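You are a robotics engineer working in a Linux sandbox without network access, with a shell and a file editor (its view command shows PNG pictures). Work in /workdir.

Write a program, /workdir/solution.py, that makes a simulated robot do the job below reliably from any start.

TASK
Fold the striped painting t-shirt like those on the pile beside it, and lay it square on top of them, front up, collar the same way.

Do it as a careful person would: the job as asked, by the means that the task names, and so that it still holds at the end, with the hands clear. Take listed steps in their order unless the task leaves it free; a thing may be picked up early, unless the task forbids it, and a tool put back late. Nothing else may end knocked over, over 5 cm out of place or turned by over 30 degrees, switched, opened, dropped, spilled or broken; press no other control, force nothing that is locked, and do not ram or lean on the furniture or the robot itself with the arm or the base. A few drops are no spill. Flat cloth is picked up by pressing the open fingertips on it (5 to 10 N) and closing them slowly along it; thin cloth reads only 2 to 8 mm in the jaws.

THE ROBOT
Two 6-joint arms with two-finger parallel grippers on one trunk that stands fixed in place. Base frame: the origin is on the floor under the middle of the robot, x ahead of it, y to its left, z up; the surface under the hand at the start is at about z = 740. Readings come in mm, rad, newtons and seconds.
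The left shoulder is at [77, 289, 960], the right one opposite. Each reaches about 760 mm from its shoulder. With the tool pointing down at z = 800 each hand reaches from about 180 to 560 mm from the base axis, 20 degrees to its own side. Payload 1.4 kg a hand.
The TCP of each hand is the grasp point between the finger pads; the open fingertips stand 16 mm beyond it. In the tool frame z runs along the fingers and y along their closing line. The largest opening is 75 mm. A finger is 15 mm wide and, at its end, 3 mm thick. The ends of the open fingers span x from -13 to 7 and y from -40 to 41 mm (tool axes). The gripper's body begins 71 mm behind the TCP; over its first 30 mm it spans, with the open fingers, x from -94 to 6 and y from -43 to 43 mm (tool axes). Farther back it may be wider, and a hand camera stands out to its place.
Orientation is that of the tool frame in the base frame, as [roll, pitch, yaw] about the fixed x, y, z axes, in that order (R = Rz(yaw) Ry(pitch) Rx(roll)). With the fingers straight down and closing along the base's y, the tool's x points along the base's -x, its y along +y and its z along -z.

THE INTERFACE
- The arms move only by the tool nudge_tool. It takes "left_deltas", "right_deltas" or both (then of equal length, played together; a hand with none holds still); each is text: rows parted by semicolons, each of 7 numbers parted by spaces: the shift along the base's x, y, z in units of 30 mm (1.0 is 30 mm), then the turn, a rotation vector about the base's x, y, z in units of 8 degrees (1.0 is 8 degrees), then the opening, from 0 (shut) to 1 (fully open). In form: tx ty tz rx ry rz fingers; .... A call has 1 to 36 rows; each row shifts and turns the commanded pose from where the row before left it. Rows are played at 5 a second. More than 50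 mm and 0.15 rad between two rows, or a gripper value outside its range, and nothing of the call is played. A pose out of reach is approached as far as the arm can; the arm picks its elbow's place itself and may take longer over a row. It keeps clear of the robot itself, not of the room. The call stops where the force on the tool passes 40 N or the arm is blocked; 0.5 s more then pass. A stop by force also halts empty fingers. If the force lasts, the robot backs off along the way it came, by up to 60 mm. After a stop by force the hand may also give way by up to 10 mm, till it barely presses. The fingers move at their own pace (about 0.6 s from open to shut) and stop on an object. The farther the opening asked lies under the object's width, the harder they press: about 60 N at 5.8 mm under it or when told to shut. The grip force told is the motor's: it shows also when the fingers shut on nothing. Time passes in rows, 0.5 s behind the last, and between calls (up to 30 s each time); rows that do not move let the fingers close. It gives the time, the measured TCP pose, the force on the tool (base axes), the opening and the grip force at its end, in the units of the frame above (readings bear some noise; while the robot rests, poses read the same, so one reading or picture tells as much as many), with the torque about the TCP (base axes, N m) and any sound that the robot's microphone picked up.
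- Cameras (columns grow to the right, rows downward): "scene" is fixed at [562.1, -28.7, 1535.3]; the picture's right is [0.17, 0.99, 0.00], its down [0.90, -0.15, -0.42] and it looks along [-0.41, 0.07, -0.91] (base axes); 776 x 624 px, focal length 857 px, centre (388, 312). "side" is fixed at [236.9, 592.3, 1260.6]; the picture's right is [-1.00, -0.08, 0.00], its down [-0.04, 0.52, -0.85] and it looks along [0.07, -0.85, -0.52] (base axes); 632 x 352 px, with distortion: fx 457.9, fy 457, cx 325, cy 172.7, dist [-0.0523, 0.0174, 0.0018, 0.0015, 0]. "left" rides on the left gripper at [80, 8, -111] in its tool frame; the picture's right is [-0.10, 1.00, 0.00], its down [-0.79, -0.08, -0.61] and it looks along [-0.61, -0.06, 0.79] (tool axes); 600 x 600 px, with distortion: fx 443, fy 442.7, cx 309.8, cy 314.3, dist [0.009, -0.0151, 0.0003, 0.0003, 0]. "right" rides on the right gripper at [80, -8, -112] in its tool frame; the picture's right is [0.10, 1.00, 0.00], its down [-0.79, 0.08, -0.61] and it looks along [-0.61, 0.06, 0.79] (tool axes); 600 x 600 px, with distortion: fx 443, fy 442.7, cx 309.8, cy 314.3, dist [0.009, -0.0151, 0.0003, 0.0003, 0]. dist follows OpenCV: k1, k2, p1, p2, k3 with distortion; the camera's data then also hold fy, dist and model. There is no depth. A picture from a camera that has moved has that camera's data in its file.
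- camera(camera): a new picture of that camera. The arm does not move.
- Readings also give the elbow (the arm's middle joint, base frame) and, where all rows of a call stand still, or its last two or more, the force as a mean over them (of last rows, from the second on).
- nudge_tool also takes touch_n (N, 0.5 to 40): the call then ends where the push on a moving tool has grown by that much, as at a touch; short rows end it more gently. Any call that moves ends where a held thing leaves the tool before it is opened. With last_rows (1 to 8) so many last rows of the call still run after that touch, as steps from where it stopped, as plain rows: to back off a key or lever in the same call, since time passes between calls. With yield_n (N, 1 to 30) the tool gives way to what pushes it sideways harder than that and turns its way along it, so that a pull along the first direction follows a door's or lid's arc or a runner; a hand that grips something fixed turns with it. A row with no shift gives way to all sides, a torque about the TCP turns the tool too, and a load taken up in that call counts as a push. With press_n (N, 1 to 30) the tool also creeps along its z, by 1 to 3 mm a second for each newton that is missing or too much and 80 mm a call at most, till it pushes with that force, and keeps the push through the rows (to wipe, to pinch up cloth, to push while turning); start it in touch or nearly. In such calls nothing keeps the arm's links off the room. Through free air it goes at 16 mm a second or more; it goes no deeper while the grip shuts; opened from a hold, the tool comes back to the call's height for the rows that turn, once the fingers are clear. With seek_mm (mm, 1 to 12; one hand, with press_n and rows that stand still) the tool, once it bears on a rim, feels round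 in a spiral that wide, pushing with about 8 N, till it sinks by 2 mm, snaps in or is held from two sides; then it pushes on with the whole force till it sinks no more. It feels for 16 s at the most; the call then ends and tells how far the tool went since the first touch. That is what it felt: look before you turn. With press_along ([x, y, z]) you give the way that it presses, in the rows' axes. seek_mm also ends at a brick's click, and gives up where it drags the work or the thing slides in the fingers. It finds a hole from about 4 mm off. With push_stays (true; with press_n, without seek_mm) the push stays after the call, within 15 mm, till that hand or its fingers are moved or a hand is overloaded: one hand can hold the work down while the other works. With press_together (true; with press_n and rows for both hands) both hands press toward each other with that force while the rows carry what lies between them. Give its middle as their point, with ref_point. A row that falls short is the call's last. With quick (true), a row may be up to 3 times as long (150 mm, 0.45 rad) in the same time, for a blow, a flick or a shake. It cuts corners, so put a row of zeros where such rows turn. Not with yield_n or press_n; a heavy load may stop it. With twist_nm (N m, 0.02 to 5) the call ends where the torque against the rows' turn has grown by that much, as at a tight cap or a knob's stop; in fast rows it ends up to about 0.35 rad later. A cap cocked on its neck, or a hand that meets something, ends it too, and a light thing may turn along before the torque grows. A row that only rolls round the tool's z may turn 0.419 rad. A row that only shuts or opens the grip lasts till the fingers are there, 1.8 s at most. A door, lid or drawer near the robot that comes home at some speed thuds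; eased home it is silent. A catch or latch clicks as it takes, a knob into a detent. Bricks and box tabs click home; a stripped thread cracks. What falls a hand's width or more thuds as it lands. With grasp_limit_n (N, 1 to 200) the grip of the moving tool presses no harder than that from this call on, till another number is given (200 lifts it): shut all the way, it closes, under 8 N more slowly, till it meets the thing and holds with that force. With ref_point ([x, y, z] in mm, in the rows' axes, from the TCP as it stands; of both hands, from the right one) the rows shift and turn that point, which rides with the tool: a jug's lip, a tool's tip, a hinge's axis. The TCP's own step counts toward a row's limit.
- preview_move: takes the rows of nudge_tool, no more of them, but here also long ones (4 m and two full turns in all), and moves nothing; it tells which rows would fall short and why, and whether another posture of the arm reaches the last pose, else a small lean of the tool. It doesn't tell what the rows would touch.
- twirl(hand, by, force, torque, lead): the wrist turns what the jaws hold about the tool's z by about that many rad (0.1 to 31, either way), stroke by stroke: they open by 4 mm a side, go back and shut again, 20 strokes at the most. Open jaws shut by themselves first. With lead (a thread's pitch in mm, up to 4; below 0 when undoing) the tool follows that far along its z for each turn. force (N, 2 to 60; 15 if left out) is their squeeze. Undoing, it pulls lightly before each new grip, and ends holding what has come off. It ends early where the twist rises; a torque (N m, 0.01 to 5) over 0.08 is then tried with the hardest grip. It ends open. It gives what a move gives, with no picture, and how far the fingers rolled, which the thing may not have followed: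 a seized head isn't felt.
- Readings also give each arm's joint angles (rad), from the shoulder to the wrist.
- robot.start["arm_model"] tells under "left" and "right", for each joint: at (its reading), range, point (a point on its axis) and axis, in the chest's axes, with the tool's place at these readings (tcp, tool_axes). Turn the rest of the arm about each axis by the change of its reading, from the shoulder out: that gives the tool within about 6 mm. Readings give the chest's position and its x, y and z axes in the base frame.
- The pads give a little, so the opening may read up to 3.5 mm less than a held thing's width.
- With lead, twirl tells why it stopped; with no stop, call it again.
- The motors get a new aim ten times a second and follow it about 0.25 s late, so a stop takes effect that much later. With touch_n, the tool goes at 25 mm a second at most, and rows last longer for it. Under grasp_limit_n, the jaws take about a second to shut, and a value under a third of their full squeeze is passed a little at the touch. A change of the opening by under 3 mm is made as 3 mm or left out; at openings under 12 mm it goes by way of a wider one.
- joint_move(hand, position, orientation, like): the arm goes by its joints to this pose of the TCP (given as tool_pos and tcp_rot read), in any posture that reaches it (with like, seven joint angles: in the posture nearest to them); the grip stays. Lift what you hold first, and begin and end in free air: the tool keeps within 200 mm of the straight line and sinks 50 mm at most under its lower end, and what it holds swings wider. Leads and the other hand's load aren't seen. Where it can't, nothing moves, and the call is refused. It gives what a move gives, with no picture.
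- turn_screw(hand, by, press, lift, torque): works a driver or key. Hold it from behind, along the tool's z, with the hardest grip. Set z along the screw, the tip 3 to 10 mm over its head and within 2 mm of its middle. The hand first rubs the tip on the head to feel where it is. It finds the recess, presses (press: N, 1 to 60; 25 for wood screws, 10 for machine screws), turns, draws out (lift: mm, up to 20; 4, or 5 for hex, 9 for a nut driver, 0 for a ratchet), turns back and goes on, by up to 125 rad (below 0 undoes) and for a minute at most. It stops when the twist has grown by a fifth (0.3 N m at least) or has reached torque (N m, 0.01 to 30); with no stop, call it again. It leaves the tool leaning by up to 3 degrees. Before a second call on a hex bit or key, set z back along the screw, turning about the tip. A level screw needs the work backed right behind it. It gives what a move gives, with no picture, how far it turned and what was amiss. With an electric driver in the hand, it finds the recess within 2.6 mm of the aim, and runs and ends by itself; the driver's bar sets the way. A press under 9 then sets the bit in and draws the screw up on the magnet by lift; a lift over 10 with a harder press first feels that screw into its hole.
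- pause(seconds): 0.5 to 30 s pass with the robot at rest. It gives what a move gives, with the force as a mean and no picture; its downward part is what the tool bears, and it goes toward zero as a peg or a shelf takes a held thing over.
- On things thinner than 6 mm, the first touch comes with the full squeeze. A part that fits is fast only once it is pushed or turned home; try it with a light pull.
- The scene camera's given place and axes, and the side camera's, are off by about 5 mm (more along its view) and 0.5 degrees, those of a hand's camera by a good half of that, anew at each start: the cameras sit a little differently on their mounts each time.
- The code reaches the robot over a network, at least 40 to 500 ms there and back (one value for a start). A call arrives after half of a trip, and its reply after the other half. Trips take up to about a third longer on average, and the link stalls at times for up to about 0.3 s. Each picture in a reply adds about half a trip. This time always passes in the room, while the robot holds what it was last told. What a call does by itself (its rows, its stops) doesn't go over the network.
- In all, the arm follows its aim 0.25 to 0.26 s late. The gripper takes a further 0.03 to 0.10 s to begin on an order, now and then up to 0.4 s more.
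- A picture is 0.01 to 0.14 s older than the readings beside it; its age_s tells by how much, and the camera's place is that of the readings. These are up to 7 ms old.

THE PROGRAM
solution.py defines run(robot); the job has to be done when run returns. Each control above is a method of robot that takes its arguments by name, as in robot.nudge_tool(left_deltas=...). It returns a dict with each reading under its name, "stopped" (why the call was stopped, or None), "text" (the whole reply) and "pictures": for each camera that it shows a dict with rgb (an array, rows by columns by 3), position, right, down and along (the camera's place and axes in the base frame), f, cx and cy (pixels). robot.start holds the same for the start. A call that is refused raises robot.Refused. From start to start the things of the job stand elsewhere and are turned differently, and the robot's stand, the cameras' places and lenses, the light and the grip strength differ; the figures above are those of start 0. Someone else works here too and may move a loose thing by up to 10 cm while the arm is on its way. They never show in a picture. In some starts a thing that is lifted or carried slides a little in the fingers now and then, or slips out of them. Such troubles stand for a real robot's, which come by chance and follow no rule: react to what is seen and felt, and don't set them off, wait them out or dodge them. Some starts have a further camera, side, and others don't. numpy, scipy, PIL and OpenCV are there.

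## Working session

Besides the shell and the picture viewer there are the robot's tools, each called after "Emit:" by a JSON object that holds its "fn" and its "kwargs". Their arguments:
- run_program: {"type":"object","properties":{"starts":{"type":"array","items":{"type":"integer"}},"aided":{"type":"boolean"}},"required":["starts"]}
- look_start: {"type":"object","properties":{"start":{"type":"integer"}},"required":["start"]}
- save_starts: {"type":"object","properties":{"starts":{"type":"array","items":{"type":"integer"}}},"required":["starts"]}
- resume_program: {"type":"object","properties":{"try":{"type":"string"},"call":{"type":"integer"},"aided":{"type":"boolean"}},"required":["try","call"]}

Start 0 reads:
time_s: 0.0
left_tool_pos: [313.8, 110.1, 952.6]
left_tcp_rot: [-3.136, -0.004, 3.138]
left_contact_force: [0.8, 0.2, 0.2]
left_torque: [-0.01, 0.0, -0.01]
left_width: 75.2
left_grasp_force: 0.0
left_joint angles: [0.565, 0.314, 0.0, 1.571, 1.257, 1.566, 0.562]
left_elbow: [146.1, 246.1, 1211.1]
right_tool_pos: [262.3, -79.1, 1006.2]
right_tcp_rot: [-3.14, 0.005, -3.138]
right_contact_force: [0.2, -0.1, -0.3]
right_torque: [0.01, 0.04, -0.01]
right_width: 75.2
right_grasp_force: 0.1
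right_joint angles: [0.733, 0.229, 0.0, 1.464, 1.445, 1.576, 0.73]
right_elbow: [119.1, -246.0, 1217.0]
chest position: [0.1, -0.0, 960.1]
chest axes: [[1.0, 0.0, 0.0], [0.0, 1.0, 0.0], [0.0, 0.0, 1.0]]
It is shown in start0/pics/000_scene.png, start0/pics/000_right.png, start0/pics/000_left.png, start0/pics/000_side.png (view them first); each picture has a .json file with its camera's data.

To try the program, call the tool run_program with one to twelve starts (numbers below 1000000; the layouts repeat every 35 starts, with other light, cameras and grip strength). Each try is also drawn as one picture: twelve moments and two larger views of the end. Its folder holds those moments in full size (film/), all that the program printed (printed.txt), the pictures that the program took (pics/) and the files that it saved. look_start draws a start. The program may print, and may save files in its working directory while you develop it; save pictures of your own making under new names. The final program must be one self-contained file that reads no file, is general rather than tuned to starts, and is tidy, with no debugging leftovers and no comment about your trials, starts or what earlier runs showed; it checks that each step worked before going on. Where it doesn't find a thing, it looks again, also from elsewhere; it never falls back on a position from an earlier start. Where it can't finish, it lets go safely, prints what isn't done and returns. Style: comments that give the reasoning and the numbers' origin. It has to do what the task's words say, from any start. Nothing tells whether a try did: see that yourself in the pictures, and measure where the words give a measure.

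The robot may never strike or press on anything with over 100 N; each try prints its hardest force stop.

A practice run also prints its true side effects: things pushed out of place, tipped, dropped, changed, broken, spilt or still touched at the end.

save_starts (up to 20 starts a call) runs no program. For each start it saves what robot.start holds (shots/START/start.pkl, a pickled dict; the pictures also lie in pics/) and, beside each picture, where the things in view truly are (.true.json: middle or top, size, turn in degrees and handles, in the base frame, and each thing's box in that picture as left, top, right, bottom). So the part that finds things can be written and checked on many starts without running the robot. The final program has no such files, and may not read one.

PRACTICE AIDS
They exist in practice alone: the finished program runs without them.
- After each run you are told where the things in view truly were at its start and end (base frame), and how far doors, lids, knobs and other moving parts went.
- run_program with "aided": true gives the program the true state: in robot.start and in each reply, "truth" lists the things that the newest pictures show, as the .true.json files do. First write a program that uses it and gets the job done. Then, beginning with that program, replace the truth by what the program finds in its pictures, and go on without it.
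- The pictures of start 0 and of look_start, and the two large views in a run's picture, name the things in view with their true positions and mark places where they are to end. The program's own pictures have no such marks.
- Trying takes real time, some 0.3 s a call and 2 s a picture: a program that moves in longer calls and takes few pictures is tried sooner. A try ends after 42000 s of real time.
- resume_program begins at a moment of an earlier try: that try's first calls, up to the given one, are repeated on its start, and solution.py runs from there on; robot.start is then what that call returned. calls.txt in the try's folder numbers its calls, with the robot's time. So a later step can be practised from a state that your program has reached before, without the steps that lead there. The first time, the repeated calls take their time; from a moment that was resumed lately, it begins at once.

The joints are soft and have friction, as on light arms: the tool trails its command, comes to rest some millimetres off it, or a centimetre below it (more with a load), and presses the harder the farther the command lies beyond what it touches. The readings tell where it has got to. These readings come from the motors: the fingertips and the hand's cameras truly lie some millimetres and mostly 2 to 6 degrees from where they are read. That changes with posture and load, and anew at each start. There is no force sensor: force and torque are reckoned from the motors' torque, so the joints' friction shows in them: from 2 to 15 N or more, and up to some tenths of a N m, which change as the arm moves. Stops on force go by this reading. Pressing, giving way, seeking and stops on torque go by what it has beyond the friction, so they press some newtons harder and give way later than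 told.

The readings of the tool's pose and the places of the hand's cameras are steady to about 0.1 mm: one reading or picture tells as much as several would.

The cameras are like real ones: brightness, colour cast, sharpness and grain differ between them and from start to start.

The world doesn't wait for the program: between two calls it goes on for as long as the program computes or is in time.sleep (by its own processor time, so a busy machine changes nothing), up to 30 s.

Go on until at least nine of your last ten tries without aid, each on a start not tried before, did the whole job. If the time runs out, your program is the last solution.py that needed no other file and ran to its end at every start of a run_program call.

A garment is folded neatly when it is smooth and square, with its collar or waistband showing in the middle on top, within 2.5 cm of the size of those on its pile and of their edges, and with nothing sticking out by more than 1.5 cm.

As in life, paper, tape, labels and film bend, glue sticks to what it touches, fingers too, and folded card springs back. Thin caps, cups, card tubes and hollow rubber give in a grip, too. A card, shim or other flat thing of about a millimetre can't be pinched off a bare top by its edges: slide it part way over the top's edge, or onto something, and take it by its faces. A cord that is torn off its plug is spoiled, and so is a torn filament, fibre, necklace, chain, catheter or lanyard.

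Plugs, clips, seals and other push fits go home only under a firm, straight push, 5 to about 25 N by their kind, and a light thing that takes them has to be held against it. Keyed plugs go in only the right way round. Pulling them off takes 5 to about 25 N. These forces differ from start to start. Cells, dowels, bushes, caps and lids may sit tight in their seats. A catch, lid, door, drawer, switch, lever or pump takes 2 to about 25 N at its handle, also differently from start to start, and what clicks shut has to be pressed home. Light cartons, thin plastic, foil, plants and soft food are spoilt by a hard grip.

```bash
cd /workdir; ls -laR . | head -50; nproc; free -g; python3 -c "import cv2, scipy, numpy; print(cv2.__version__, scipy.__version__, numpy.__version__)"; pip list 2>/dev/null | head -50
```

```text
.:
total 16
drwxr-xr-x  4 agent agent 4096 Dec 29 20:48 .
drwxr-xr-x 22 root  root  4096 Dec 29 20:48 ..
drwxr-xr-x  2 agent agent 4096 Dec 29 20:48 pics
drwxr-xr-x  3 agent agent 4096 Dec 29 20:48 start0

./pics:
total 8
drwxr-xr-x 2 agent agent 4096 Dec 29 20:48 .
drwxr-xr-x 4 agent agent 4096 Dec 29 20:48 ..

./start0:
total 12
drwxr-xr-x 3 agent agent 4096 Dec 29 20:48 .
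drwxr-xr-x 4 agent agent 4096 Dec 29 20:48 ..
drwxr-xr-x 2 agent agent 4096 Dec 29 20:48 pics

./start0/pics:
total 2092
drwxr-xr-x 2 agent agent   4096 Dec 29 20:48 .
drwxr-xr-x 3 agent agent   4096 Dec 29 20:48 ..
-rw-r--r-- 1 agent agent    274 Jan  1  1970 000_left.json
-rw-r--r-- 1 agent agent 525478 Jan  1  1970 000_left.png
-rw-r--r-- 1 agent agent    274 Jan  1  1970 000_right.json
-rw-r--r-- 1 agent agent 504945 Jan  1  1970 000_right.png
-rw-r--r-- 1 agent agent    192 Jan  1  1970 000_scene.json
-rw-r--r-- 1 agent agent 751513 Jan  1  1970 000_scene.png
-rw-r--r-- 1 agent agent    274 Jan  1  1970 000_side.json
-rw-r--r-- 1 agent agent 326181 Jan  1  1970 000_side.png
2
               total        used        free      shared  buff/cache   available
Mem:               3           0           3           0           0           3
Swap:              0           0           0
4.12.0 1.16.1 2.3.5
```

View /workdir/start0/pics/000_scene.png

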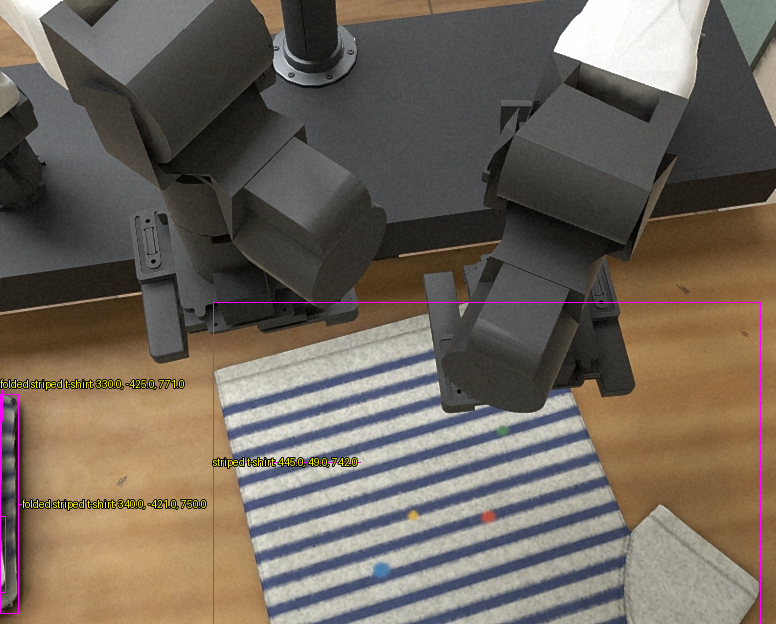

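View /workdir/start0/pics/000_right.png

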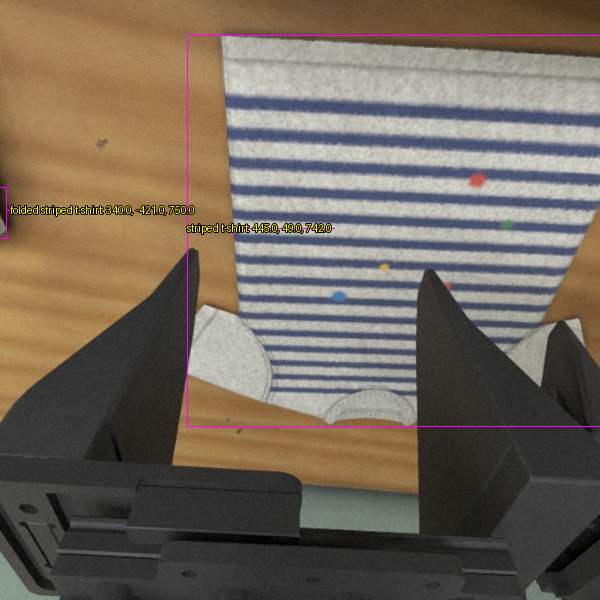

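View /workdir/start0/pics/000_left.png

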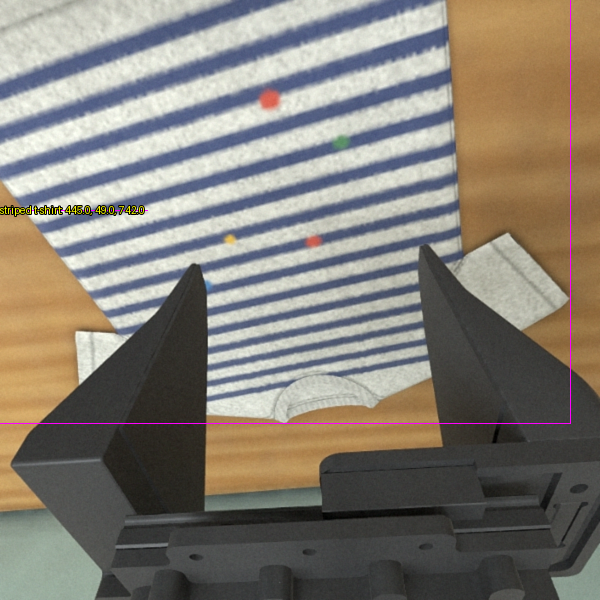

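View /workdir/start0/pics/000_side.png

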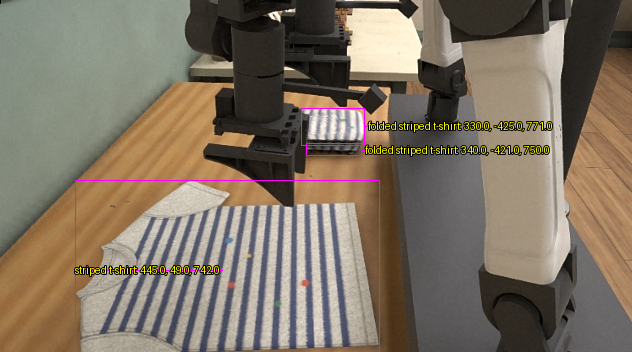

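Emit:
{"fn": "save_starts", "kwargs": {"starts": [0,1,2,3,4,5,6,7,8,9,10,11,12,13,14,15,16,17,18,19]}}

```text
shots/0: start.pkl, pics/000_scene.true.json, pics/000_right.true.json, pics/000_left.true.json, pics/000_side.true.json
shots/1: start.pkl, pics/000_scene.true.json, pics/000_right.true.json, pics/000_left.true.json, pics/000_side.true.json
shots/2: start.pkl, pics/000_scene.true.json, pics/000_right.true.json, pics/000_left.true.json, pics/000_side.true.json
shots/3: start.pkl, pics/000_scene.true.json, pics/000_right.true.json, pics/000_left.true.json, pics/000_side.true.json
shots/4: start.pkl, pics/000_scene.true.json, pics/000_right.true.json, pics/000_left.true.json, pics/000_side.true.json
shots/5: start.pkl, pics/000_scene.true.json, pics/000_right.true.json, pics/000_left.true.json, pics/000_side.true.json
shots/6: start.pkl, pics/000_scene.true.json, pics/000_right.true.json, pics/000_left.true.json, pics/000_side.true.json
shots/7: start.pkl, pics/000_scene.true.json, pics/000_right.true.json, pics/000_left.true.json, pics/000_side.true.json
shots/8: start.pkl, pics/000_scene.true.json, pics/000_right.true.json, pics/000_left.true.json, pics/000_side.true.json
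shots/9: start.pkl, pics/000_scene.true.json, pics/000_right.true.json, pics/000_left.true.json, pics/000_side.true.json
shots/10: start.pkl, pics/000_scene.true.json, pics/000_right.true.json, pics/000_left.true.json, pics/000_side.true.json
shots/11: start.pkl, pics/000_scene.true.json, pics/000_right.true.json, pics/000_left.true.json, pics/000_side.true.json
shots/12: start.pkl, pics/000_scene.true.json, pics/000_right.true.json, pics/000_left.true.json, pics/000_side.true.json
shots/13: start.pkl, pics/000_scene.true.json, pics/000_right.true.json, pics/000_left.true.json, pics/000_side.true.json
shots/14: start.pkl, pics/000_scene.true.json, pics/000_right.true.json, pics/000_left.true.json, pics/000_side.true.json
shots/15: start.pkl, pics/000_scene.true.json, pics/000_right.true.json, pics/000_left.true.json, pics/000_side.true.json
shots/16: start.pkl, pics/000_scene.true.json, pics/000_right.true.json, pics/000_left.true.json, pics/000_side.true.json
shots/17: start.pkl, pics/000_scene.true.json, pics/000_right.true.json, pics/000_left.true.json, pics/000_side.true.json
shots/18: start.pkl, pics/000_scene.true.json, pics/000_right.true.json, pics/000_left.true.json, pics/000_side.true.json
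shots/19: start.pkl, pics/000_scene.true.json, pics/000_right.true.json, pics/000_left.true.json, pics/000_side.true.json
```

```bash
cd /workdir; cat start0/pics/*.json; ls -R shots | head -40
```

```text
{"position": [234.7, 117.8, 1064.4], "right": [0.1026, 0.9947, -0.0043], "down": [0.7879, -0.0786, 0.6108], "along": [0.6072, -0.066, -0.7918], "f": 443.0, "cx": 309.8, "cy": 314.3, "fy": 442.7, "dist": [0.009, -0.0151, 0.0003, 0.0003, 0], "model": "radial", "age_s": 0.045}{"position": [181.7, -87.0, 1116.6], "right": [-0.0993, 0.9951, -0.0017], "down": [0.7835, 0.0792, 0.6164], "along": [0.6135, 0.0599, -0.7874], "f": 443.0, "cx": 309.8, "cy": 314.3, "fy": 442.7, "dist": [0.009, -0.0151, 0.0003, 0.0003, 0], "model": "radial", "age_s": 0.027}{"position": [562.1, -28.7, 1535.3], "right": [0.167, 0.986, 0.0], "down": [0.8959, -0.1518, -0.4175], "along": [-0.4116, 0.0697, -0.9087], "f": 857.2, "cx": 388.0, "cy": 312.0, "age_s": 0.02}{"position": [236.9, 592.3, 1260.6], "right": [-0.997, -0.0768, 0.0], "down": [-0.0403, 0.5231, -0.8513], "along": [0.0654, -0.8488, -0.5246], "f": 457.9, "cx": 325.0, "cy": 172.7, "fy": 457.0, "dist": [-0.0523, 0.0174, 0.0018, 0.0015, 0], "model": "radial", "age_s": 0.036}shots:
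0
1
10
11
12
13
14
15
16
17
18
19
2
3
4
5
6
7
8
9

shots/0:
pics
start.pkl

shots/0/pics:
000_left.json
000_left.png
000_left.true.json
000_right.json
000_right.png
000_right.true.json
000_scene.json
000_scene.png
000_scene.true.json
000_side.json
000_side.png
000_side.true.json
```

Emit:
{"fn": "save_starts", "kwargs": {"starts": [20,21,22,23,24,25,26,27,28,29,30,31,32,33,34]}}

```text
shots/20: start.pkl, pics/000_scene.true.json, pics/000_right.true.json, pics/000_left.true.json, pics/000_side.true.json
shots/21: start.pkl, pics/000_scene.true.json, pics/000_right.true.json, pics/000_left.true.json, pics/000_side.true.json
shots/22: start.pkl, pics/000_scene.true.json, pics/000_right.true.json, pics/000_left.true.json, pics/000_side.true.json
shots/23: start.pkl, pics/000_scene.true.json, pics/000_right.true.json, pics/000_left.true.json, pics/000_side.true.json
shots/24: start.pkl, pics/000_scene.true.json, pics/000_right.true.json, pics/000_left.true.json, pics/000_side.true.json
shots/25: start.pkl, pics/000_scene.true.json, pics/000_right.true.json, pics/000_left.true.json, pics/000_side.true.json
shots/26: start.pkl, pics/000_scene.true.json, pics/000_right.true.json, pics/000_left.true.json, pics/000_side.true.json
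shots/27: start.pkl, pics/000_scene.true.json, pics/000_right.true.json, pics/000_left.true.json, pics/000_side.true.json
shots/28: start.pkl, pics/000_scene.true.json, pics/000_right.true.json, pics/000_left.true.json, pics/000_side.true.json
shots/29: start.pkl, pics/000_scene.true.json, pics/000_right.true.json, pics/000_left.true.json, pics/000_side.true.json
shots/30: start.pkl, pics/000_scene.true.json, pics/000_right.true.json, pics/000_left.true.json, pics/000_side.true.json
shots/31: start.pkl, pics/000_scene.true.json, pics/000_right.true.json, pics/000_left.true.json, pics/000_side.true.json
shots/32: start.pkl, pics/000_scene.true.json, pics/000_right.true.json, pics/000_left.true.json, pics/000_side.true.json
shots/33: start.pkl, pics/000_scene.true.json, pics/000_right.true.json, pics/000_left.true.json, pics/000_side.true.json
shots/34: start.pkl, pics/000_scene.true.json, pics/000_right.true.json, pics/000_left.true.json, pics/000_side.true.json
```

```bash
cd /workdir; cat shots/0/pics/000_side.true.json; echo; cat shots/0/pics/000_scene.true.json; echo; python3 -c "
import pickle
d=pickle.load(open('shots/0/start.pkl','rb'))
for k,v in d.items():
    if k=='pictures':
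        for c,p in v.items(): print(c,{a:b for a,b in p.items() if a!='rgb'})
    else: print(k,repr(v))
"
```

```text
{"time_s": 0.0, "things": [{"name": "striped t-shirt", "centre": [445.0, 49.0, 742.0], "corners": [[195.0, 185.0, 742.0], [236.0, -145.0, 742.0], [590.0, -187.0, 743.0], [528.0, 313.0, 743.0]], "top_z": 748.0, "own_corners": [[195.0, 185.0, 742.0], [236.0, -145.0, 742.0], [590.0, -187.0, 743.0], [528.0, 313.0, 743.0]], "lies_open": 1.0, "neck": [646.0, 74.0, 742.0], "box": [75, 180, 379, 358]}, {"name": "folded striped t-shirt", "centre": [330.0, -425.0, 771.0], "size": [189.0, 229.0, 21.0], "yaw": -89.0, "tilt": 0, "foot_top_z": [761.0, 782.0], "box": [301, 108, 364, 145]}, {"name": "folded striped t-shirt", "centre": [340.0, -421.0, 750.0], "size": [189.0, 229.0, 21.0], "yaw": -91.0, "tilt": 0, "foot_top_z": [738.0, 762.0], "box": [306, 143, 361, 155]}]}
{"time_s": 0.0, "things": [{"name": "striped t-shirt", "centre": [445.0, 49.0, 742.0], "corners": [[195.0, 185.0, 742.0], [236.0, -145.0, 742.0], [590.0, -187.0, 743.0], [528.0, 313.0, 743.0]], "top_z": 748.0, "own_corners": [[195.0, 185.0, 742.0], [236.0, -145.0, 742.0], [590.0, -187.0, 743.0], [528.0, 313.0, 743.0]], "lies_open": 1.0, "neck": [646.0, 74.0, 742.0], "box": [213, 302, 760, 624]}, {"name": "folded striped t-shirt", "centre": [330.0, -425.0, 771.0], "size": [189.0, 229.0, 21.0], "yaw": -89.0, "tilt": 0, "foot_top_z": [761.0, 782.0], "box": [0, 516, 5, 592]}, {"name": "folded striped t-shirt", "centre": [340.0, -421.0, 750.0], "size": [189.0, 229.0, 21.0], "yaw": -91.0, "tilt": 0, "foot_top_z": [738.0, 762.0], "box": [0, 394, 18, 613]}]}
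stopped None
text 'time_s: 0.0\nleft_tool_pos: [313.8, 110.1, 952.6]\nleft_tcp_rot: [-3.136, -0.004, 3.138]\nleft_contact_force: [0.8, 0.2, 0.2]\nleft_torque: [-0.01, 0.0, -0.01]\nleft_width: 75.2\nleft_grasp_force: 0.0\nleft_joint angles: [0.565, 0.314, 0.0, 1.571, 1.257, 1.566, 0.562]\nleft_elbow: [146.1, 246.1, 1211.1]\nright_tool_pos: [262.3, -79.1, 1006.2]\nright_tcp_rot: [-3.14, 0.005, -3.138]\nright_contact_force: [0.2, -0.1, -0.3]\nright_torque: [0.01, 0.04, -0.01]\nright_width: 75.2\nright_grasp_force: 0.1\nright_joint angles: [0.733, 0.229, 0.0, 1.464, 1.445, 1.576, 0.73]\nright_elbow: [119.1, -246.0, 1217.0]\nchest position: [0.1, -0.0, 960.1]\nchest axes: [[1.0, 0.0, 0.0], [0.0, 1.0, 0.0], [0.0, 0.0, 1.0]]'
time_s 0.0
left_tool_pos [313.8, 110.1, 952.6]
left_tcp_rot [-3.136, -0.004, 3.138]
left_contact_force [0.8, 0.2, 0.2]
left_torque [-0.01, 0.0, -0.01]
left_width 75.2
left_grasp_force 0.0
left_joint angles [0.565, 0.314, 0.0, 1.571, 1.257, 1.566, 0.562]
left_elbow [146.1, 246.1, 1211.1]
right_tool_pos [262.3, -79.1, 1006.2]
right_tcp_rot [-3.14, 0.005, -3.138]
right_contact_force [0.2, -0.1, -0.3]
right_torque [0.01, 0.04, -0.01]
right_width 75.2
right_grasp_force 0.1
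right_joint angles [0.733, 0.229, 0.0, 1.464, 1.445, 1.576, 0.73]
right_elbow [119.1, -246.0, 1217.0]
chest position [0.1, -0.0, 960.1]
chest axes [[1.0, 0.0, 0.0], [0.0, 1.0, 0.0], [0.0, 0.0, 1.0]]
scene {'position': array([ 562.1,  -28.7, 1535.3]), 'right': array([0.167, 0.986, 0.   ]), 'down': array([ 0.8959, -0.1518, -0.4175]), 'along': array([-0.4116,  0.0697, -0.9087]), 'f': 857.2, 'cx': 388.0, 'cy': 312.0, 'age_s': 0.02}
right {'position': array([ 181.7,  -87. , 1116.6]), 'right': array([-0.0993,  0.9951, -0.0017]), 'down': array([0.7835, 0.0792, 0.6164]), 'along': array([ 0.6135,  0.0599, -0.7874]), 'f': 443.0, 'cx': 309.8, 'cy': 314.3, 'fy': 442.7, 'dist': array([ 0.009 , -0.0151,  0.0003,  0.0003,  0.    ]), 'model': 'radial', 'age_s': 0.027}
left {'position': array([ 234.7,  117.8, 1064.4]), 'right': array([ 0.1026,  0.9947, -0.0043]), 'down': array([ 0.7879, -0.0786,  0.6108]), 'along': array([ 0.6072, -0.066 , -0.7918]), 'f': 443.0, 'cx': 309.8, 'cy': 314.3, 'fy': 442.7, 'dist': array([ 0.009 , -0.0151,  0.0003,  0.0003,  0.    ]), 'model': 'radial', 'age_s': 0.045}
side {'position': array([ 236.9,  592.3, 1260.6]), 'right': array([-0.997 , -0.0768,  0.    ]), 'down': array([-0.0403,  0.5231, -0.8513]), 'along': array([ 0.0654, -0.8488, -0.5246]), 'f': 457.9, 'cx': 325.0, 'cy': 172.7, 'fy': 457.0, 'dist': array([-0.0523,  0.0174,  0.0018,  0.0015,  0.    ]), 'model': 'radial', 'age_s': 0.036}
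arm_model {'left': {'at': [0.56549, 0.31381, 0.0, 1.57097, 1.25664, 1.56556, 0.5613], 'range': [[-2.58309, 3.01942], [-1.53589, 2.05949], [0.0, 0.0], [0.03491, 3.05433], [-1.53589, 1.53589], [0.03491, 3.10669], [-2.05949, 2.05949]], 'point': [[60.0, 300.0, -40.9], [76.9, 289.3, 0.0], [76.9, 289.3, 0.0], [145.7, 245.6, 251.1], [358.1, 110.8, 232.5], [391.4, 89.7, 158.5], [358.0, 110.7, 123.2]], 'axis': [[0.0, 0.0, -1.0], [0.5358, 0.8443, 0.0], [0.0, 0.0, 0.0], [0.5358, 0.8443, 0.0], [0.5358, 0.8443, 0.0], [0.8443, -0.5358, 0.0001], [0.0027, 0.0045, 1.0]], 'slides': [False, False, False, False, False, False, False], 'tcp': [313.6, 110.3, -7.7], 'tool_axes': [[-1.0, 0.0041, 0.0027], [0.0041, 1.0, -0.0045], [-0.0027, -0.0045, -1.0]]}, 'right': {'at': [0.73321, 0.22899, 0.0, 1.46433, 1.44583, 1.57516, 0.73042], 'range': [[-2.58309, 3.01942], [-1.53589, 2.05949], [0.0, 0.0], [0.03491, 3.05433], [-1.53589, 1.53589], [0.03491, 3.10669], [-2.05949, 2.05949]], 'point': [[60.0, -300.0, -40.9], [74.8, -286.6, 0.0], [74.8, -286.6, 0.0], [119.4, -246.5, 257.1], [305.5, -78.8, 286.7], [335.0, -52.3, 212.8], [305.8, -78.8, 177.4]], 'axis': [[0.0, 0.0, 1.0], [-0.6693, 0.743, 0.0], [0.0, 0.0, 0.0], [-0.6693, 0.743, 0.0], [-0.6693, 0.743, 0.0], [-0.743, -0.6693, -0.0024], [0.0047, -0.0016, -1.0]], 'slides': [False, False, False, False, False, False, False], 'tcp': [262.4, -79.1, 46.2], 'tool_axes': [[-1.0, -0.0029, -0.0047], [-0.0029, 1.0, -0.0016], [0.0047, -0.0016, -1.0]]}}
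```

```bash
cd /workdir; mkdir -p dev; cat > dev/survey.py <<'E'
import pickle, json, glob, numpy as np, cv2
np.set_printoptions(suppress=True,linewidth=200)
for s in range(35):
    d=pickle.load(open(f'shots/{s}/start.pkl','rb'))
    th={}
    for f in glob.glob(f'shots/{s}/pics/*.true.json'):
        for t in json.load(open(f))['things']:
            th[(t['name'],tuple(t['centre']))]=t
    print('==',s,list(d['pictures']),d['left_tool_pos'],d['right_tool_pos'],d['chest position'],d['pictures']['scene']['position'],d['pictures']['scene']['f'])
    for k,t in th.items():
        if 'corners' in t:
            c=np.array(t['own_corners']);n=np.array(t['neck']);h=(c[0]+c[1])/2
            print('   ',t['name'],t['centre'],'hemW %.0f'%np.linalg.norm(c[0]-c[1]),'span %.0f'%np.linalg.norm(c[2]-c[3]),'len %.0f'%np.linalg.norm(n-h),'dir %.0f'%np.degrees(np.arctan2(*(n-h)[1::-1])),'hem',h,'neck',n)
        else: print('   ',{a:b for a,b in t.items() if a!='box'})
E
python3 dev/survey.py
```

```text
== 0 ['scene', 'right', 'left', 'side'] [313.8, 110.1, 952.6] [262.3, -79.1, 1006.2] [0.1, -0.0, 960.1] [ 562.1  -28.7 1535.3] 857.2
    striped t-shirt [445.0, 49.0, 742.0] hemW 333 span 504 len 434 dir 7 hem [215.5  20.  742. ] neck [646.  74. 742.]
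    {'name': 'folded striped t-shirt', 'centre': [330.0, -425.0, 771.0], 'size': [189.0, 229.0, 21.0], 'yaw': -89.0, 'tilt': 0, 'foot_top_z': [761.0, 782.0]}
    {'name': 'folded striped t-shirt', 'centre': [340.0, -421.0, 750.0], 'size': [189.0, 229.0, 21.0], 'yaw': -91.0, 'tilt': 0, 'foot_top_z': [738.0, 762.0]}
== 1 ['scene', 'right', 'left', 'side'] [350.4, 180.6, 952.4] [261.3, -76.8, 998.6] [0.0, 0.1, 959.9] [ 207.2   83.5 1584.4] 857.2
    striped t-shirt [411.0, -8.0, 742.0] hemW 333 span 505 len 434 dir 1 hem [180.  -11.5 742. ] neck [614.  -4. 742.]
    {'name': 'folded striped t-shirt', 'centre': [330.0, -425.0, 771.0], 'size': [189.0, 229.0, 21.0], 'yaw': -89.0, 'tilt': 0, 'foot_top_z': [761.0, 782.0]}
    {'name': 'folded striped t-shirt', 'centre': [340.0, -421.0, 750.0], 'size': [189.0, 229.0, 21.0], 'yaw': -91.0, 'tilt': 0, 'foot_top_z': [738.0, 762.0]}
== 2 ['scene', 'right', 'left', 'side'] [315.6, 106.8, 974.1] [305.9, -132.1, 987.1] [0.1, -0.1, 959.9] [  -2.8   27.2 1892.9] 857.2
    striped t-shirt [430.0, 9.0, 742.0] hemW 333 span 505 len 435 dir -10 hem [202.  51. 742.] neck [630. -27. 742.]
    {'name': 'folded striped t-shirt', 'centre': [330.0, -475.0, 771.0], 'size': [189.0, 229.0, 21.0], 'yaw': -89.0, 'tilt': 0, 'foot_top_z': [761.0, 782.0]}
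    {'name': 'folded striped t-shirt', 'centre': [340.0, -471.0, 750.0], 'size': [189.0, 229.0, 21.0], 'yaw': -91.0, 'tilt': 0, 'foot_top_z': [738.0, 762.0]}
== 3 ['scene', 'right', 'left', 'side'] [307.5, 132.4, 981.1] [252.0, -105.4, 1018.9] [-0.0, 0.0, 960.0] [ 281.6  -10.  1595.9] 857.2
    striped t-shirt [484.0, -62.0, 742.0] hemW 333 span 505 len 434 dir 5 hem [253.5 -83.  742. ] neck [686. -44. 742.]
== 4 ['scene', 'right', 'left', 'side'] [327.5, 222.0, 952.0] [325.1, -77.8, 952.2] [-0.0, 0.1, 959.9] [ 125.5  249.3 1549.8] 857.2
    striped t-shirt [473.0, 106.0, 742.0] hemW 334 span 505 len 434 dir 7 hem [243.5  76.5 742. ] neck [674. 132. 742.]
    {'name': 'folded striped t-shirt', 'centre': [330.0, -375.0, 771.0], 'size': [189.0, 229.0, 21.0], 'yaw': -89.0, 'tilt': 0, 'foot_top_z': [761.0, 782.0]}
    {'name': 'folded striped t-shirt', 'centre': [340.0, -371.0, 750.0], 'size': [189.0, 229.0, 21.0], 'yaw': -91.0, 'tilt': 0, 'foot_top_z': [738.0, 762.0]}
== 5 ['scene', 'right', 'left', 'side'] [362.0, 157.9, 951.5] [304.5, -137.1, 984.9] [0.0, 0.1, 960.1] [ 219.  -124.7 1575. ] 857.2
    striped t-shirt [455.0, 38.0, 742.0] hemW 332 span 505 len 435 dir 23 hem [242.  -54.5 742. ] neck [641. 118. 742.]
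    {'name': 'folded striped t-shirt', 'centre': [330.0, -425.0, 771.0], 'size': [189.0, 229.0, 21.0], 'yaw': -89.0, 'tilt': 0, 'foot_top_z': [761.0, 782.0]}
    {'name': 'folded striped t-shirt', 'centre': [340.0, -421.0, 750.0], 'size': [189.0, 229.0, 21.0], 'yaw': -91.0, 'tilt': 0, 'foot_top_z': [738.0, 762.0]}
== 6 ['scene', 'right', 'left', 'side'] [303.5, 251.0, 978.9] [268.8, -41.4, 952.1] [0.1, -0.1, 960.0] [ 201.3  276.7 1560.4] 857.2
    striped t-shirt [442.0, 68.0, 742.0] hemW 333 span 505 len 435 dir 1 hem [210.5  65.5 742. ] neck [645.  71. 742.]
    {'name': 'folded striped t-shirt', 'centre': [330.0, -325.0, 771.0], 'size': [189.0, 229.0, 21.0], 'yaw': -89.0, 'tilt': 0, 'foot_top_z': [761.0, 782.0]}
    {'name': 'folded striped t-shirt', 'centre': [340.0, -321.0, 750.0], 'size': [189.0, 229.0, 21.0], 'yaw': -91.0, 'tilt': 0, 'foot_top_z': [738.0, 762.0]}
== 7 ['scene', 'right', 'left', 'side'] [298.1, 150.1, 981.8] [320.5, -94.5, 952.9] [-0.1, 0.1, 959.8] [ 209.7 -146.2 1573.5] 857.2
    striped t-shirt [446.0, 98.0, 742.0] hemW 333 span 504 len 435 dir 12 hem [219.  52. 742.] neck [645. 139. 742.]
    {'name': 'folded striped t-shirt', 'centre': [330.0, -375.0, 771.0], 'size': [189.0, 229.0, 21.0], 'yaw': -89.0, 'tilt': 0, 'foot_top_z': [761.0, 782.0]}
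    {'name': 'folded striped t-shirt', 'centre': [340.0, -371.0, 750.0], 'size': [189.0, 229.0, 21.0], 'yaw': -91.0, 'tilt': 0, 'foot_top_z': [738.0, 762.0]}
== 8 ['scene', 'right', 'left', 'side'] [301.2, 144.5, 996.1] [353.4, -175.6, 952.2] [0.1, -0.1, 960.3] [ 239.    10.8 1604. ] 857.2
    striped t-shirt [457.0, 64.0, 742.0] hemW 333 span 504 len 434 dir 2 hem [226.   56.5 742. ] neck [660.  71. 742.]
    {'name': 'folded striped t-shirt', 'centre': [330.0, -425.0, 771.0], 'size': [189.0, 229.0, 21.0], 'yaw': -89.0, 'tilt': 0, 'foot_top_z': [761.0, 782.0]}
    {'name': 'folded striped t-shirt', 'centre': [340.0, -421.0, 750.0], 'size': [189.0, 229.0, 21.0], 'yaw': -91.0, 'tilt': 0, 'foot_top_z': [738.0, 762.0]}
== 9 ['scene', 'right', 'left', 'side'] [312.3, 242.2, 998.6] [325.1, -75.3, 952.0] [0.1, -0.1, 959.9] [ 377.3  -13.6 1575.6] 857.2
    striped t-shirt [528.0, 93.0, 742.0] hemW 333 span 505 len 435 dir -2 hem [296.5 100.5 742. ] neck [731.  87. 742.]
    {'name': 'folded striped t-shirt', 'centre': [430.0, -325.0, 771.0], 'size': [189.0, 229.0, 21.0], 'yaw': -89.0, 'tilt': 0, 'foot_top_z': [761.0, 782.0]}
    {'name': 'folded striped t-shirt', 'centre': [440.0, -320.0, 750.0], 'size': [189.0, 229.0, 21.0], 'yaw': -91.0, 'tilt': 0, 'foot_top_z': [738.0, 762.0]}
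== 10 ['scene', 'right', 'left', 'side'] [264.2, 66.8, 973.7] [350.6, -181.5, 952.0] [-0.1, 0.1, 960.1] [ 107.  -160.5 1546.3] 857.2
    striped t-shirt [509.0, -4.0, 742.0] hemW 333 span 505 len 435 dir -4 hem [278.  11. 742.] neck [712. -18. 742.]
    {'name': 'folded striped t-shirt', 'centre': [380.0, -475.0, 771.0], 'size': [189.0, 229.0, 21.0], 'yaw': -89.0, 'tilt': 0, 'foot_top_z': [761.0, 782.0]}
    {'name': 'folded striped t-shirt', 'centre': [390.0, -471.0, 750.0], 'size': [189.0, 229.0, 21.0], 'yaw': -91.0, 'tilt': 0, 'foot_top_z': [738.0, 762.0]}
== 11 ['scene', 'right', 'left', 'side'] [281.7, 178.8, 1004.6] [316.0, -105.1, 976.3] [-0.1, -0.1, 960.0] [ 138.7   19.7 1577.5] 857.2
    striped t-shirt [466.0, 78.0, 742.0] hemW 333 span 505 len 434 dir 3 hem [235.   67.5 742. ] neck [669.  88. 742.]
    {'name': 'folded striped t-shirt', 'centre': [330.0, -375.0, 771.0], 'size': [189.0, 229.0, 21.0], 'yaw': -89.0, 'tilt': 0, 'foot_top_z': [761.0, 782.0]}
    {'name': 'folded striped t-shirt', 'centre': [340.0, -371.0, 750.0], 'size': [189.0, 229.0, 21.0], 'yaw': -91.0, 'tilt': 0, 'foot_top_z': [738.0, 762.0]}
== 12 ['scene', 'right', 'left', 'side'] [320.5, 229.0, 951.7] [267.7, -54.7, 951.7] [0.1, -0.0, 960.1] [ 154.8  120.2 1576.7] 857.2
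    striped t-shirt [462.0, 99.0, 742.0] hemW 333 span 504 len 435 dir -6 hem [232.  125.5 742. ] neck [664.  77. 742.]
    {'name': 'folded striped t-shirt', 'centre': [330.0, -375.0, 771.0], 'size': [189.0, 229.0, 21.0], 'yaw': -89.0, 'tilt': 0, 'foot_top_z': [761.0, 782.0]}
    {'name': 'folded striped t-shirt', 'centre': [340.0, -371.0, 750.0], 'size': [189.0, 229.0, 21.0], 'yaw': -91.0, 'tilt': 0, 'foot_top_z': [738.0, 762.0]}
== 13 ['scene', 'right', 'left', 'side'] [342.6, 198.0, 952.1] [306.2, -130.8, 1002.8] [-0.0, 0.0, 960.1] [ 242.5   29.8 1596.3] 857.2
    striped t-shirt [474.0, 17.0, 742.0] hemW 333 span 505 len 435 dir 13 hem [248.  -34.5 742. ] neck [672.  62. 742.]
    {'name': 'folded striped t-shirt', 'centre': [330.0, -425.0, 771.0], 'size': [189.0, 229.0, 21.0], 'yaw': -89.0, 'tilt': 0, 'foot_top_z': [761.0, 782.0]}
    {'name': 'folded striped t-shirt', 'centre': [340.0, -421.0, 750.0], 'size': [189.0, 229.0, 21.0], 'yaw': -91.0, 'tilt': 0, 'foot_top_z': [738.0, 762.0]}
== 14 ['scene', 'right', 'left', 'side'] [331.9, 215.5, 951.6] [267.9, -53.9, 952.0] [-0.1, -0.0, 960.2] [ 268.7  -24.8 1574.1] 857.2
    striped t-shirt [487.0, 74.0, 742.0] hemW 333 span 504 len 434 dir -9 hem [258.  110.5 742. ] neck [687.  42. 742.]
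    {'name': 'folded striped t-shirt', 'centre': [380.0, -375.0, 771.0], 'size': [189.0, 229.0, 21.0], 'yaw': -89.0, 'tilt': 0, 'foot_top_z': [761.0, 782.0]}
    {'name': 'folded striped t-shirt', 'centre': [390.0, -371.0, 750.0], 'size': [189.0, 229.0, 21.0], 'yaw': -91.0, 'tilt': 0, 'foot_top_z': [738.0, 762.0]}
== 15 ['scene', 'right', 'left', 'side'] [317.8, 98.8, 952.3] [360.0, -161.1, 952.2] [0.0, -0.0, 960.2] [ 228.8  -54.9 1595.3] 857.2
    striped t-shirt [466.0, 8.0, 742.0] hemW 333 span 504 len 435 dir 21 hem [249.5 -76.  742. ] neck [655.  82. 742.]
    {'name': 'folded striped t-shirt', 'centre': [330.0, -475.0, 771.0], 'size': [189.0, 229.0, 21.0], 'yaw': -89.0, 'tilt': 0, 'foot_top_z': [761.0, 782.0]}
    {'name': 'folded striped t-shirt', 'centre': [340.0, -471.0, 750.0], 'size': [189.0, 229.0, 21.0], 'yaw': -91.0, 'tilt': 0, 'foot_top_z': [738.0, 762.0]}
== 16 ['scene', 'right', 'left', 'side'] [307.3, 129.1, 952.2] [325.7, -222.5, 952.1] [-0.1, -0.0, 959.9] [ 248.3 -101.3 1591.7] 857.2
    striped t-shirt [441.0, 10.0, 742.0] hemW 334 span 505 len 435 dir -10 hem [212.5  48.5 742. ] neck [641. -24. 742.]
    {'name': 'folded striped t-shirt', 'centre': [330.0, -475.0, 771.0], 'size': [189.0, 229.0, 21.0], 'yaw': -89.0, 'tilt': 0, 'foot_top_z': [761.0, 782.0]}
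    {'name': 'folded striped t-shirt', 'centre': [340.0, -471.0, 750.0], 'size': [189.0, 229.0, 21.0], 'yaw': -91.0, 'tilt': 0, 'foot_top_z': [738.0, 762.0]}
== 17 ['scene', 'right', 'left', 'side'] [309.9, 243.0, 987.6] [268.9, -48.1, 998.7] [0.0, 0.1, 959.9] [ 137.9  -83.9 1542.8] 857.2
    striped t-shirt [438.0, 120.0, 742.0] hemW 333 span 505 len 434 dir 15 hem [214.5  58.5 742. ] neck [633. 174. 742.]
    {'name': 'folded striped t-shirt', 'centre': [330.0, -325.0, 771.0], 'size': [189.0, 229.0, 21.0], 'yaw': -89.0, 'tilt': 0, 'foot_top_z': [761.0, 782.0]}
    {'name': 'folded striped t-shirt', 'centre': [340.0, -321.0, 750.0], 'size': [189.0, 229.0, 21.0], 'yaw': -91.0, 'tilt': 0, 'foot_top_z': [738.0, 762.0]}
== 18 ['scene', 'right', 'left', 'side'] [270.1, 37.5, 998.4] [327.6, -219.4, 952.3] [-0.2, 0.0, 960.1] [ 141.3 -194.2 1547.1] 857.2
    striped t-shirt [493.0, -70.0, 742.0] hemW 333 span 505 len 434 dir -19 hem [274.5   7.  742. ] neck [ 684. -137.  742.]
    {'name': 'folded striped t-shirt', 'centre': [380.0, -525.0, 771.0], 'size': [189.0, 229.0, 21.0], 'yaw': -89.0, 'tilt': 0, 'foot_top_z': [761.0, 782.0]}
    {'name': 'folded striped t-shirt', 'centre': [390.0, -521.0, 750.0], 'size': [189.0, 229.0, 21.0], 'yaw': -91.0, 'tilt': 0, 'foot_top_z': [738.0, 762.0]}
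== 19 ['scene', 'right', 'left', 'side'] [252.5, 100.2, 1012.9] [344.3, -192.4, 952.0] [-0.1, 0.2, 960.0] [ 245.2 -130.7 1574.8] 857.2
    striped t-shirt [485.0, -28.0, 742.0] hemW 332 span 505 len 435 dir -12 hem [258.5  19.5 742. ] neck [684. -70. 742.]
    {'name': 'folded striped t-shirt', 'centre': [380.0, -475.0, 771.0], 'size': [189.0, 229.0, 21.0], 'yaw': -89.0, 'tilt': 0, 'foot_top_z': [761.0, 782.0]}
    {'name': 'folded striped t-shirt', 'centre': [390.0, -471.0, 750.0], 'size': [189.0, 229.0, 21.0], 'yaw': -91.0, 'tilt': 0, 'foot_top_z': [738.0, 762.0]}
== 20 ['scene', 'right', 'left', 'side'] [378.0, 193.5, 952.1] [262.3, -78.0, 989.5] [-0.0, -0.1, 960.0] [  94.2  135.  1557.7] 857.2
    striped t-shirt [459.0, 41.0, 742.0] hemW 333 span 505 len 434 dir 16 hem [236.5 -23.  742. ] neck [654.  96. 742.]
    {'name': 'folded striped t-shirt', 'centre': [330.0, -425.0, 771.0], 'size': [189.0, 229.0, 21.0], 'yaw': -89.0, 'tilt': 0, 'foot_top_z': [761.0, 782.0]}
    {'name': 'folded striped t-shirt', 'centre': [340.0, -421.0, 750.0], 'size': [189.0, 229.0, 21.0], 'yaw': -91.0, 'tilt': 0, 'foot_top_z': [738.0, 762.0]}
== 21 ['scene', 'right', 'left', 'side'] [296.5, 153.1, 1004.7] [318.6, -95.8, 952.0] [-0.1, -0.2, 960.1] [ 204.7    3.2 1577.5] 857.2
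    striped t-shirt [411.0, 65.0, 742.0] hemW 333 span 505 len 434 dir 3 hem [180.   54.5 742. ] neck [614.  75. 742.]
    {'name': 'folded striped t-shirt', 'centre': [330.0, -425.0, 771.0], 'size': [189.0, 229.0, 21.0], 'yaw': -89.0, 'tilt': 0, 'foot_top_z': [761.0, 782.0]}
    {'name': 'folded striped t-shirt', 'centre': [340.0, -421.0, 750.0], 'size': [189.0, 229.0, 21.0], 'yaw': -91.0, 'tilt': 0, 'foot_top_z': [738.0, 762.0]}
== 22 ['scene', 'right', 'left', 'side'] [305.1, 138.9, 974.2] [310.2, -124.5, 952.5] [-0.1, 0.1, 960.0] [  53.1 -103.5 1537.3] 857.2
    striped t-shirt [418.0, 41.0, 742.0] hemW 333 span 505 len 434 dir -5 hem [187.5  63.  742. ] neck [620.  22. 742.]
    {'name': 'folded striped t-shirt', 'centre': [330.0, -425.0, 771.0], 'size': [189.0, 229.0, 21.0], 'yaw': -89.0, 'tilt': 0, 'foot_top_z': [761.0, 782.0]}
    {'name': 'folded striped t-shirt', 'centre': [340.0, -421.0, 750.0], 'size': [189.0, 229.0, 21.0], 'yaw': -91.0, 'tilt': 0, 'foot_top_z': [738.0, 762.0]}
== 23 ['scene', 'right', 'left', 'side'] [295.4, 156.5, 1009.3] [352.1, -178.0, 952.2] [0.0, 0.1, 960.0] [ 211.9  -72.  1575.3] 857.2
    striped t-shirt [402.0, 40.0, 742.0] hemW 332 span 504 len 435 dir 2 hem [170.5  33.  742. ] neck [605.  47. 742.]
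    {'name': 'folded striped t-shirt', 'centre': [330.0, -425.0, 771.0], 'size': [189.0, 229.0, 21.0], 'yaw': -89.0, 'tilt': 0, 'foot_top_z': [761.0, 782.0]}
    {'name': 'folded striped t-shirt', 'centre': [340.0, -421.0, 750.0], 'size': [189.0, 229.0, 21.0], 'yaw': -91.0, 'tilt': 0, 'foot_top_z': [738.0, 762.0]}
== 24 ['scene', 'right', 'left', 'side'] [313.1, 113.2, 952.5] [306.5, -133.0, 952.7] [-0.1, 0.0, 959.9] [ 207.3  -24.5 1589.8] 857.2
    striped t-shirt [462.0, 21.0, 742.0] hemW 333 span 505 len 434 dir 16 hem [239.  -42.5 742. ] neck [657.  76. 742.]
    {'name': 'folded striped t-shirt', 'centre': [330.0, -425.0, 771.0], 'size': [189.0, 229.0, 21.0], 'yaw': -89.0, 'tilt': 0, 'foot_top_z': [761.0, 782.0]}
    {'name': 'folded striped t-shirt', 'centre': [340.0, -421.0, 750.0], 'size': [189.0, 229.0, 21.0], 'yaw': -91.0, 'tilt': 0, 'foot_top_z': [738.0, 762.0]}
== 25 ['scene', 'right', 'left', 'side'] [330.3, 213.8, 986.9] [325.9, -74.7, 951.6] [-0.2, 0.0, 959.9] [ 148.  -155.4 1539. ] 857.2
    striped t-shirt [444.0, 118.0, 742.0] hemW 333 span 505 len 434 dir -11 hem [217. 163. 742.] neck [643.  78. 742.]
    {'name': 'folded striped t-shirt', 'centre': [330.0, -375.0, 771.0], 'size': [189.0, 229.0, 21.0], 'yaw': -89.0, 'tilt': 0, 'foot_top_z': [761.0, 782.0]}
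    {'name': 'folded striped t-shirt', 'centre': [340.0, -371.0, 750.0], 'size': [189.0, 229.0, 21.0], 'yaw': -91.0, 'tilt': 0, 'foot_top_z': [738.0, 762.0]}
== 26 ['scene', 'right', 'left', 'side'] [286.3, 171.6, 1006.0] [260.2, -79.6, 993.0] [-0.1, -0.0, 960.1] [  42.1  158.5 1524.1] 857.2
    striped t-shirt [403.0, 81.0, 742.0] hemW 333 span 503 len 434 dir -1 hem [172.   85.5 742. ] neck [606.  78. 742.]
    {'name': 'folded striped t-shirt', 'centre': [330.0, -375.0, 771.0], 'size': [189.0, 229.0, 21.0], 'yaw': -89.0, 'tilt': 0, 'foot_top_z': [761.0, 782.0]}
    {'name': 'folded striped t-shirt', 'centre': [340.0, -371.0, 750.0], 'size': [189.0, 229.0, 21.0], 'yaw': -91.0, 'tilt': 0, 'foot_top_z': [738.0, 762.0]}
== 27 ['scene', 'right', 'left', 'side'] [373.1, 196.8, 952.0] [317.7, -99.2, 952.1] [0.1, -0.1, 960.0] [ 191.9   41.1 1588.5] 857.2
    striped t-shirt [462.0, 12.0, 742.0] hemW 333 span 505 len 435 dir 0 hem [230.5  10.5 742. ] neck [665.  13. 742.]
    {'name': 'folded striped t-shirt', 'centre': [330.0, -425.0, 771.0], 'size': [189.0, 229.0, 21.0], 'yaw': -89.0, 'tilt': 0, 'foot_top_z': [761.0, 782.0]}
    {'name': 'folded striped t-shirt', 'centre': [340.0, -421.0, 750.0], 'size': [189.0, 229.0, 21.0], 'yaw': -91.0, 'tilt': 0, 'foot_top_z': [738.0, 762.0]}
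== 28 ['scene', 'right', 'left', 'side'] [312.9, 109.8, 952.6] [372.8, -244.5, 952.1] [-0.1, 0.1, 960.0] [ 191.3  -36.8 1566. ] 857.2
    striped t-shirt [422.0, 12.0, 742.0] hemW 333 span 504 len 435 dir 1 hem [190.5   8.5 742. ] neck [625.  15. 742.]
    {'name': 'folded striped t-shirt', 'centre': [380.0, -475.0, 771.0], 'size': [189.0, 229.0, 21.0], 'yaw': -89.0, 'tilt': 0, 'foot_top_z': [761.0, 782.0]}
    {'name': 'folded striped t-shirt', 'centre': [390.0, -471.0, 750.0], 'size': [189.0, 229.0, 21.0], 'yaw': -91.0, 'tilt': 0, 'foot_top_z': [738.0, 762.0]}
== 29 ['scene', 'right', 'left', 'side'] [361.4, 159.6, 952.1] [356.4, -163.4, 952.6] [-0.1, 0.1, 960.0] [ 195.5  157.6 1572.1] 857.2
    striped t-shirt [460.0, 49.0, 742.0] hemW 333 span 504 len 434 dir 14 hem [235.5  -9.  742. ] neck [656.  99. 742.]
    {'name': 'folded striped t-shirt', 'centre': [330.0, -425.0, 771.0], 'size': [189.0, 229.0, 21.0], 'yaw': -89.0, 'tilt': 0, 'foot_top_z': [761.0, 782.0]}
    {'name': 'folded striped t-shirt', 'centre': [340.0, -421.0, 750.0], 'size': [189.0, 229.0, 21.0], 'yaw': -91.0, 'tilt': 0, 'foot_top_z': [738.0, 762.0]}
== 30 ['scene', 'right', 'left', 'side'] [312.3, 115.8, 977.4] [370.0, -215.4, 952.0] [0.0, -0.1, 960.1] [ 295.9 -121.  1574.2] 857.2
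    striped t-shirt [436.0, -28.0, 742.0] hemW 333 span 505 len 434 dir 2 hem [205.  -36.5 742. ] neck [639. -20. 742.]
    {'name': 'folded striped t-shirt', 'centre': [380.0, -475.0, 771.0], 'size': [189.0, 229.0, 21.0], 'yaw': -89.0, 'tilt': 0, 'foot_top_z': [761.0, 782.0]}
    {'name': 'folded striped t-shirt', 'centre': [390.0, -471.0, 750.0], 'size': [189.0, 229.0, 21.0], 'yaw': -91.0, 'tilt': 0, 'foot_top_z': [738.0, 762.0]}
== 31 ['scene', 'right', 'left', 'side'] [335.1, 210.5, 979.9] [323.1, -82.6, 952.7] [-0.0, -0.1, 960.1] [ 144.6  129.  1565.7] 857.2
    striped t-shirt [416.0, 103.0, 742.0] hemW 333 span 505 len 435 dir 0 hem [184.5 102.5 742. ] neck [619. 104. 742.]
    {'name': 'folded striped t-shirt', 'centre': [330.0, -375.0, 771.0], 'size': [189.0, 229.0, 21.0], 'yaw': -89.0, 'tilt': 0, 'foot_top_z': [761.0, 782.0]}
    {'name': 'folded striped t-shirt', 'centre': [340.0, -371.0, 750.0], 'size': [189.0, 229.0, 21.0], 'yaw': -91.0, 'tilt': 0, 'foot_top_z': [738.0, 762.0]}
== 32 ['scene', 'right', 'left', 'side'] [264.9, 63.0, 984.5] [296.8, -259.9, 1029.7] [-0.2, -0.2, 960.0] [ 222.6 -118.3 1581.1] 857.2
    striped t-shirt [435.0, -88.0, 742.0] hemW 333 span 505 len 435 dir -10 hem [207. -48. 742.] neck [ 635. -123.  742.]
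    {'name': 'folded striped t-shirt', 'centre': [330.0, -525.0, 771.0], 'size': [189.0, 229.0, 21.0], 'yaw': -89.0, 'tilt': 0, 'foot_top_z': [761.0, 782.0]}
    {'name': 'folded striped t-shirt', 'centre': [340.0, -521.0, 750.0], 'size': [189.0, 229.0, 21.0], 'yaw': -91.0, 'tilt': 0, 'foot_top_z': [738.0, 762.0]}
== 33 ['scene', 'right', 'left', 'side'] [323.9, 80.0, 952.9] [354.5, -171.7, 952.2] [0.2, 0.1, 959.9] [ 172.   -22.9 1572.1] 857.2
    striped t-shirt [488.0, 12.0, 742.0] hemW 333 span 505 len 434 dir -5 hem [258.   34.5 742. ] neck [690.  -7. 742.]
    {'name': 'folded striped t-shirt', 'centre': [380.0, -475.0, 771.0], 'size': [189.0, 229.0, 21.0], 'yaw': -89.0, 'tilt': 0, 'foot_top_z': [761.0, 782.0]}
    {'name': 'folded striped t-shirt', 'centre': [390.0, -471.0, 750.0], 'size': [189.0, 229.0, 21.0], 'yaw': -91.0, 'tilt': 0, 'foot_top_z': [738.0, 762.0]}
== 34 ['scene', 'right', 'left', 'side'] [296.1, 154.7, 1001.8] [258.9, -84.2, 1008.1] [0.0, -0.1, 959.9] [ 222.4  -43.1 1587.6] 857.2
    striped t-shirt [451.0, 79.0, 742.0] hemW 333 span 505 len 435 dir 11 hem [223.5  34.5 742. ] neck [650. 119. 742.]
    {'name': 'folded striped t-shirt', 'centre': [330.0, -375.0, 771.0], 'size': [189.0, 229.0, 21.0], 'yaw': -89.0, 'tilt': 0, 'foot_top_z': [761.0, 782.0]}
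    {'name': 'folded striped t-shirt', 'centre': [340.0, -371.0, 750.0], 'size': [189.0, 229.0, 21.0], 'yaw': -91.0, 'tilt': 0, 'foot_top_z': [738.0, 762.0]}
```

```bash
cd /workdir; cat > dev/mont.py <<'E'
import cv2, numpy as np, sys
def mont(files,out,cols=4,w=480):
    ims=[]
    for f in files:
        im=cv2.imread(f) if isinstance(f,str) else f
        h=int(im.shape[0]*w/im.shape[1]); im=cv2.resize(im,(w,h),interpolation=cv2.INTER_AREA)
        if isinstance(f,str): cv2.putText(im,f[-28:],(3,12),0,0.4,(0,255,255),1)
        ims.append(im)
    H=max(i.shape[0] for i in ims)
    rows=(len(ims)+cols-1)//cols
    M=np.zeros((rows*H,cols*w,3),np.uint8)
    for k,i in enumerate(ims): M[k//cols*H:k//cols*H+i.shape[0],k%cols*w:(k%cols+1)*w]=i
    cv2.imwrite(out,M)
if __name__=='__main__':
    mont(sys.argv[4:],sys.argv[1],int(sys.argv[2]),int(sys.argv[3]))
E
python3 dev/mont.py dev/m1.png 4 440 $(for s in 1 2 3 4 5 6 7 8 9 10 11 12 13 14 15 16; do echo shots/$s/pics/000_scene.png; done)
python3 dev/mont.py dev/m2.png 3 600 $(for s in 1 2 3 4 5 6 7 8 9 10 11 12; do echo shots/$s/pics/000_side.png; done)
```

```text
(no output)
```

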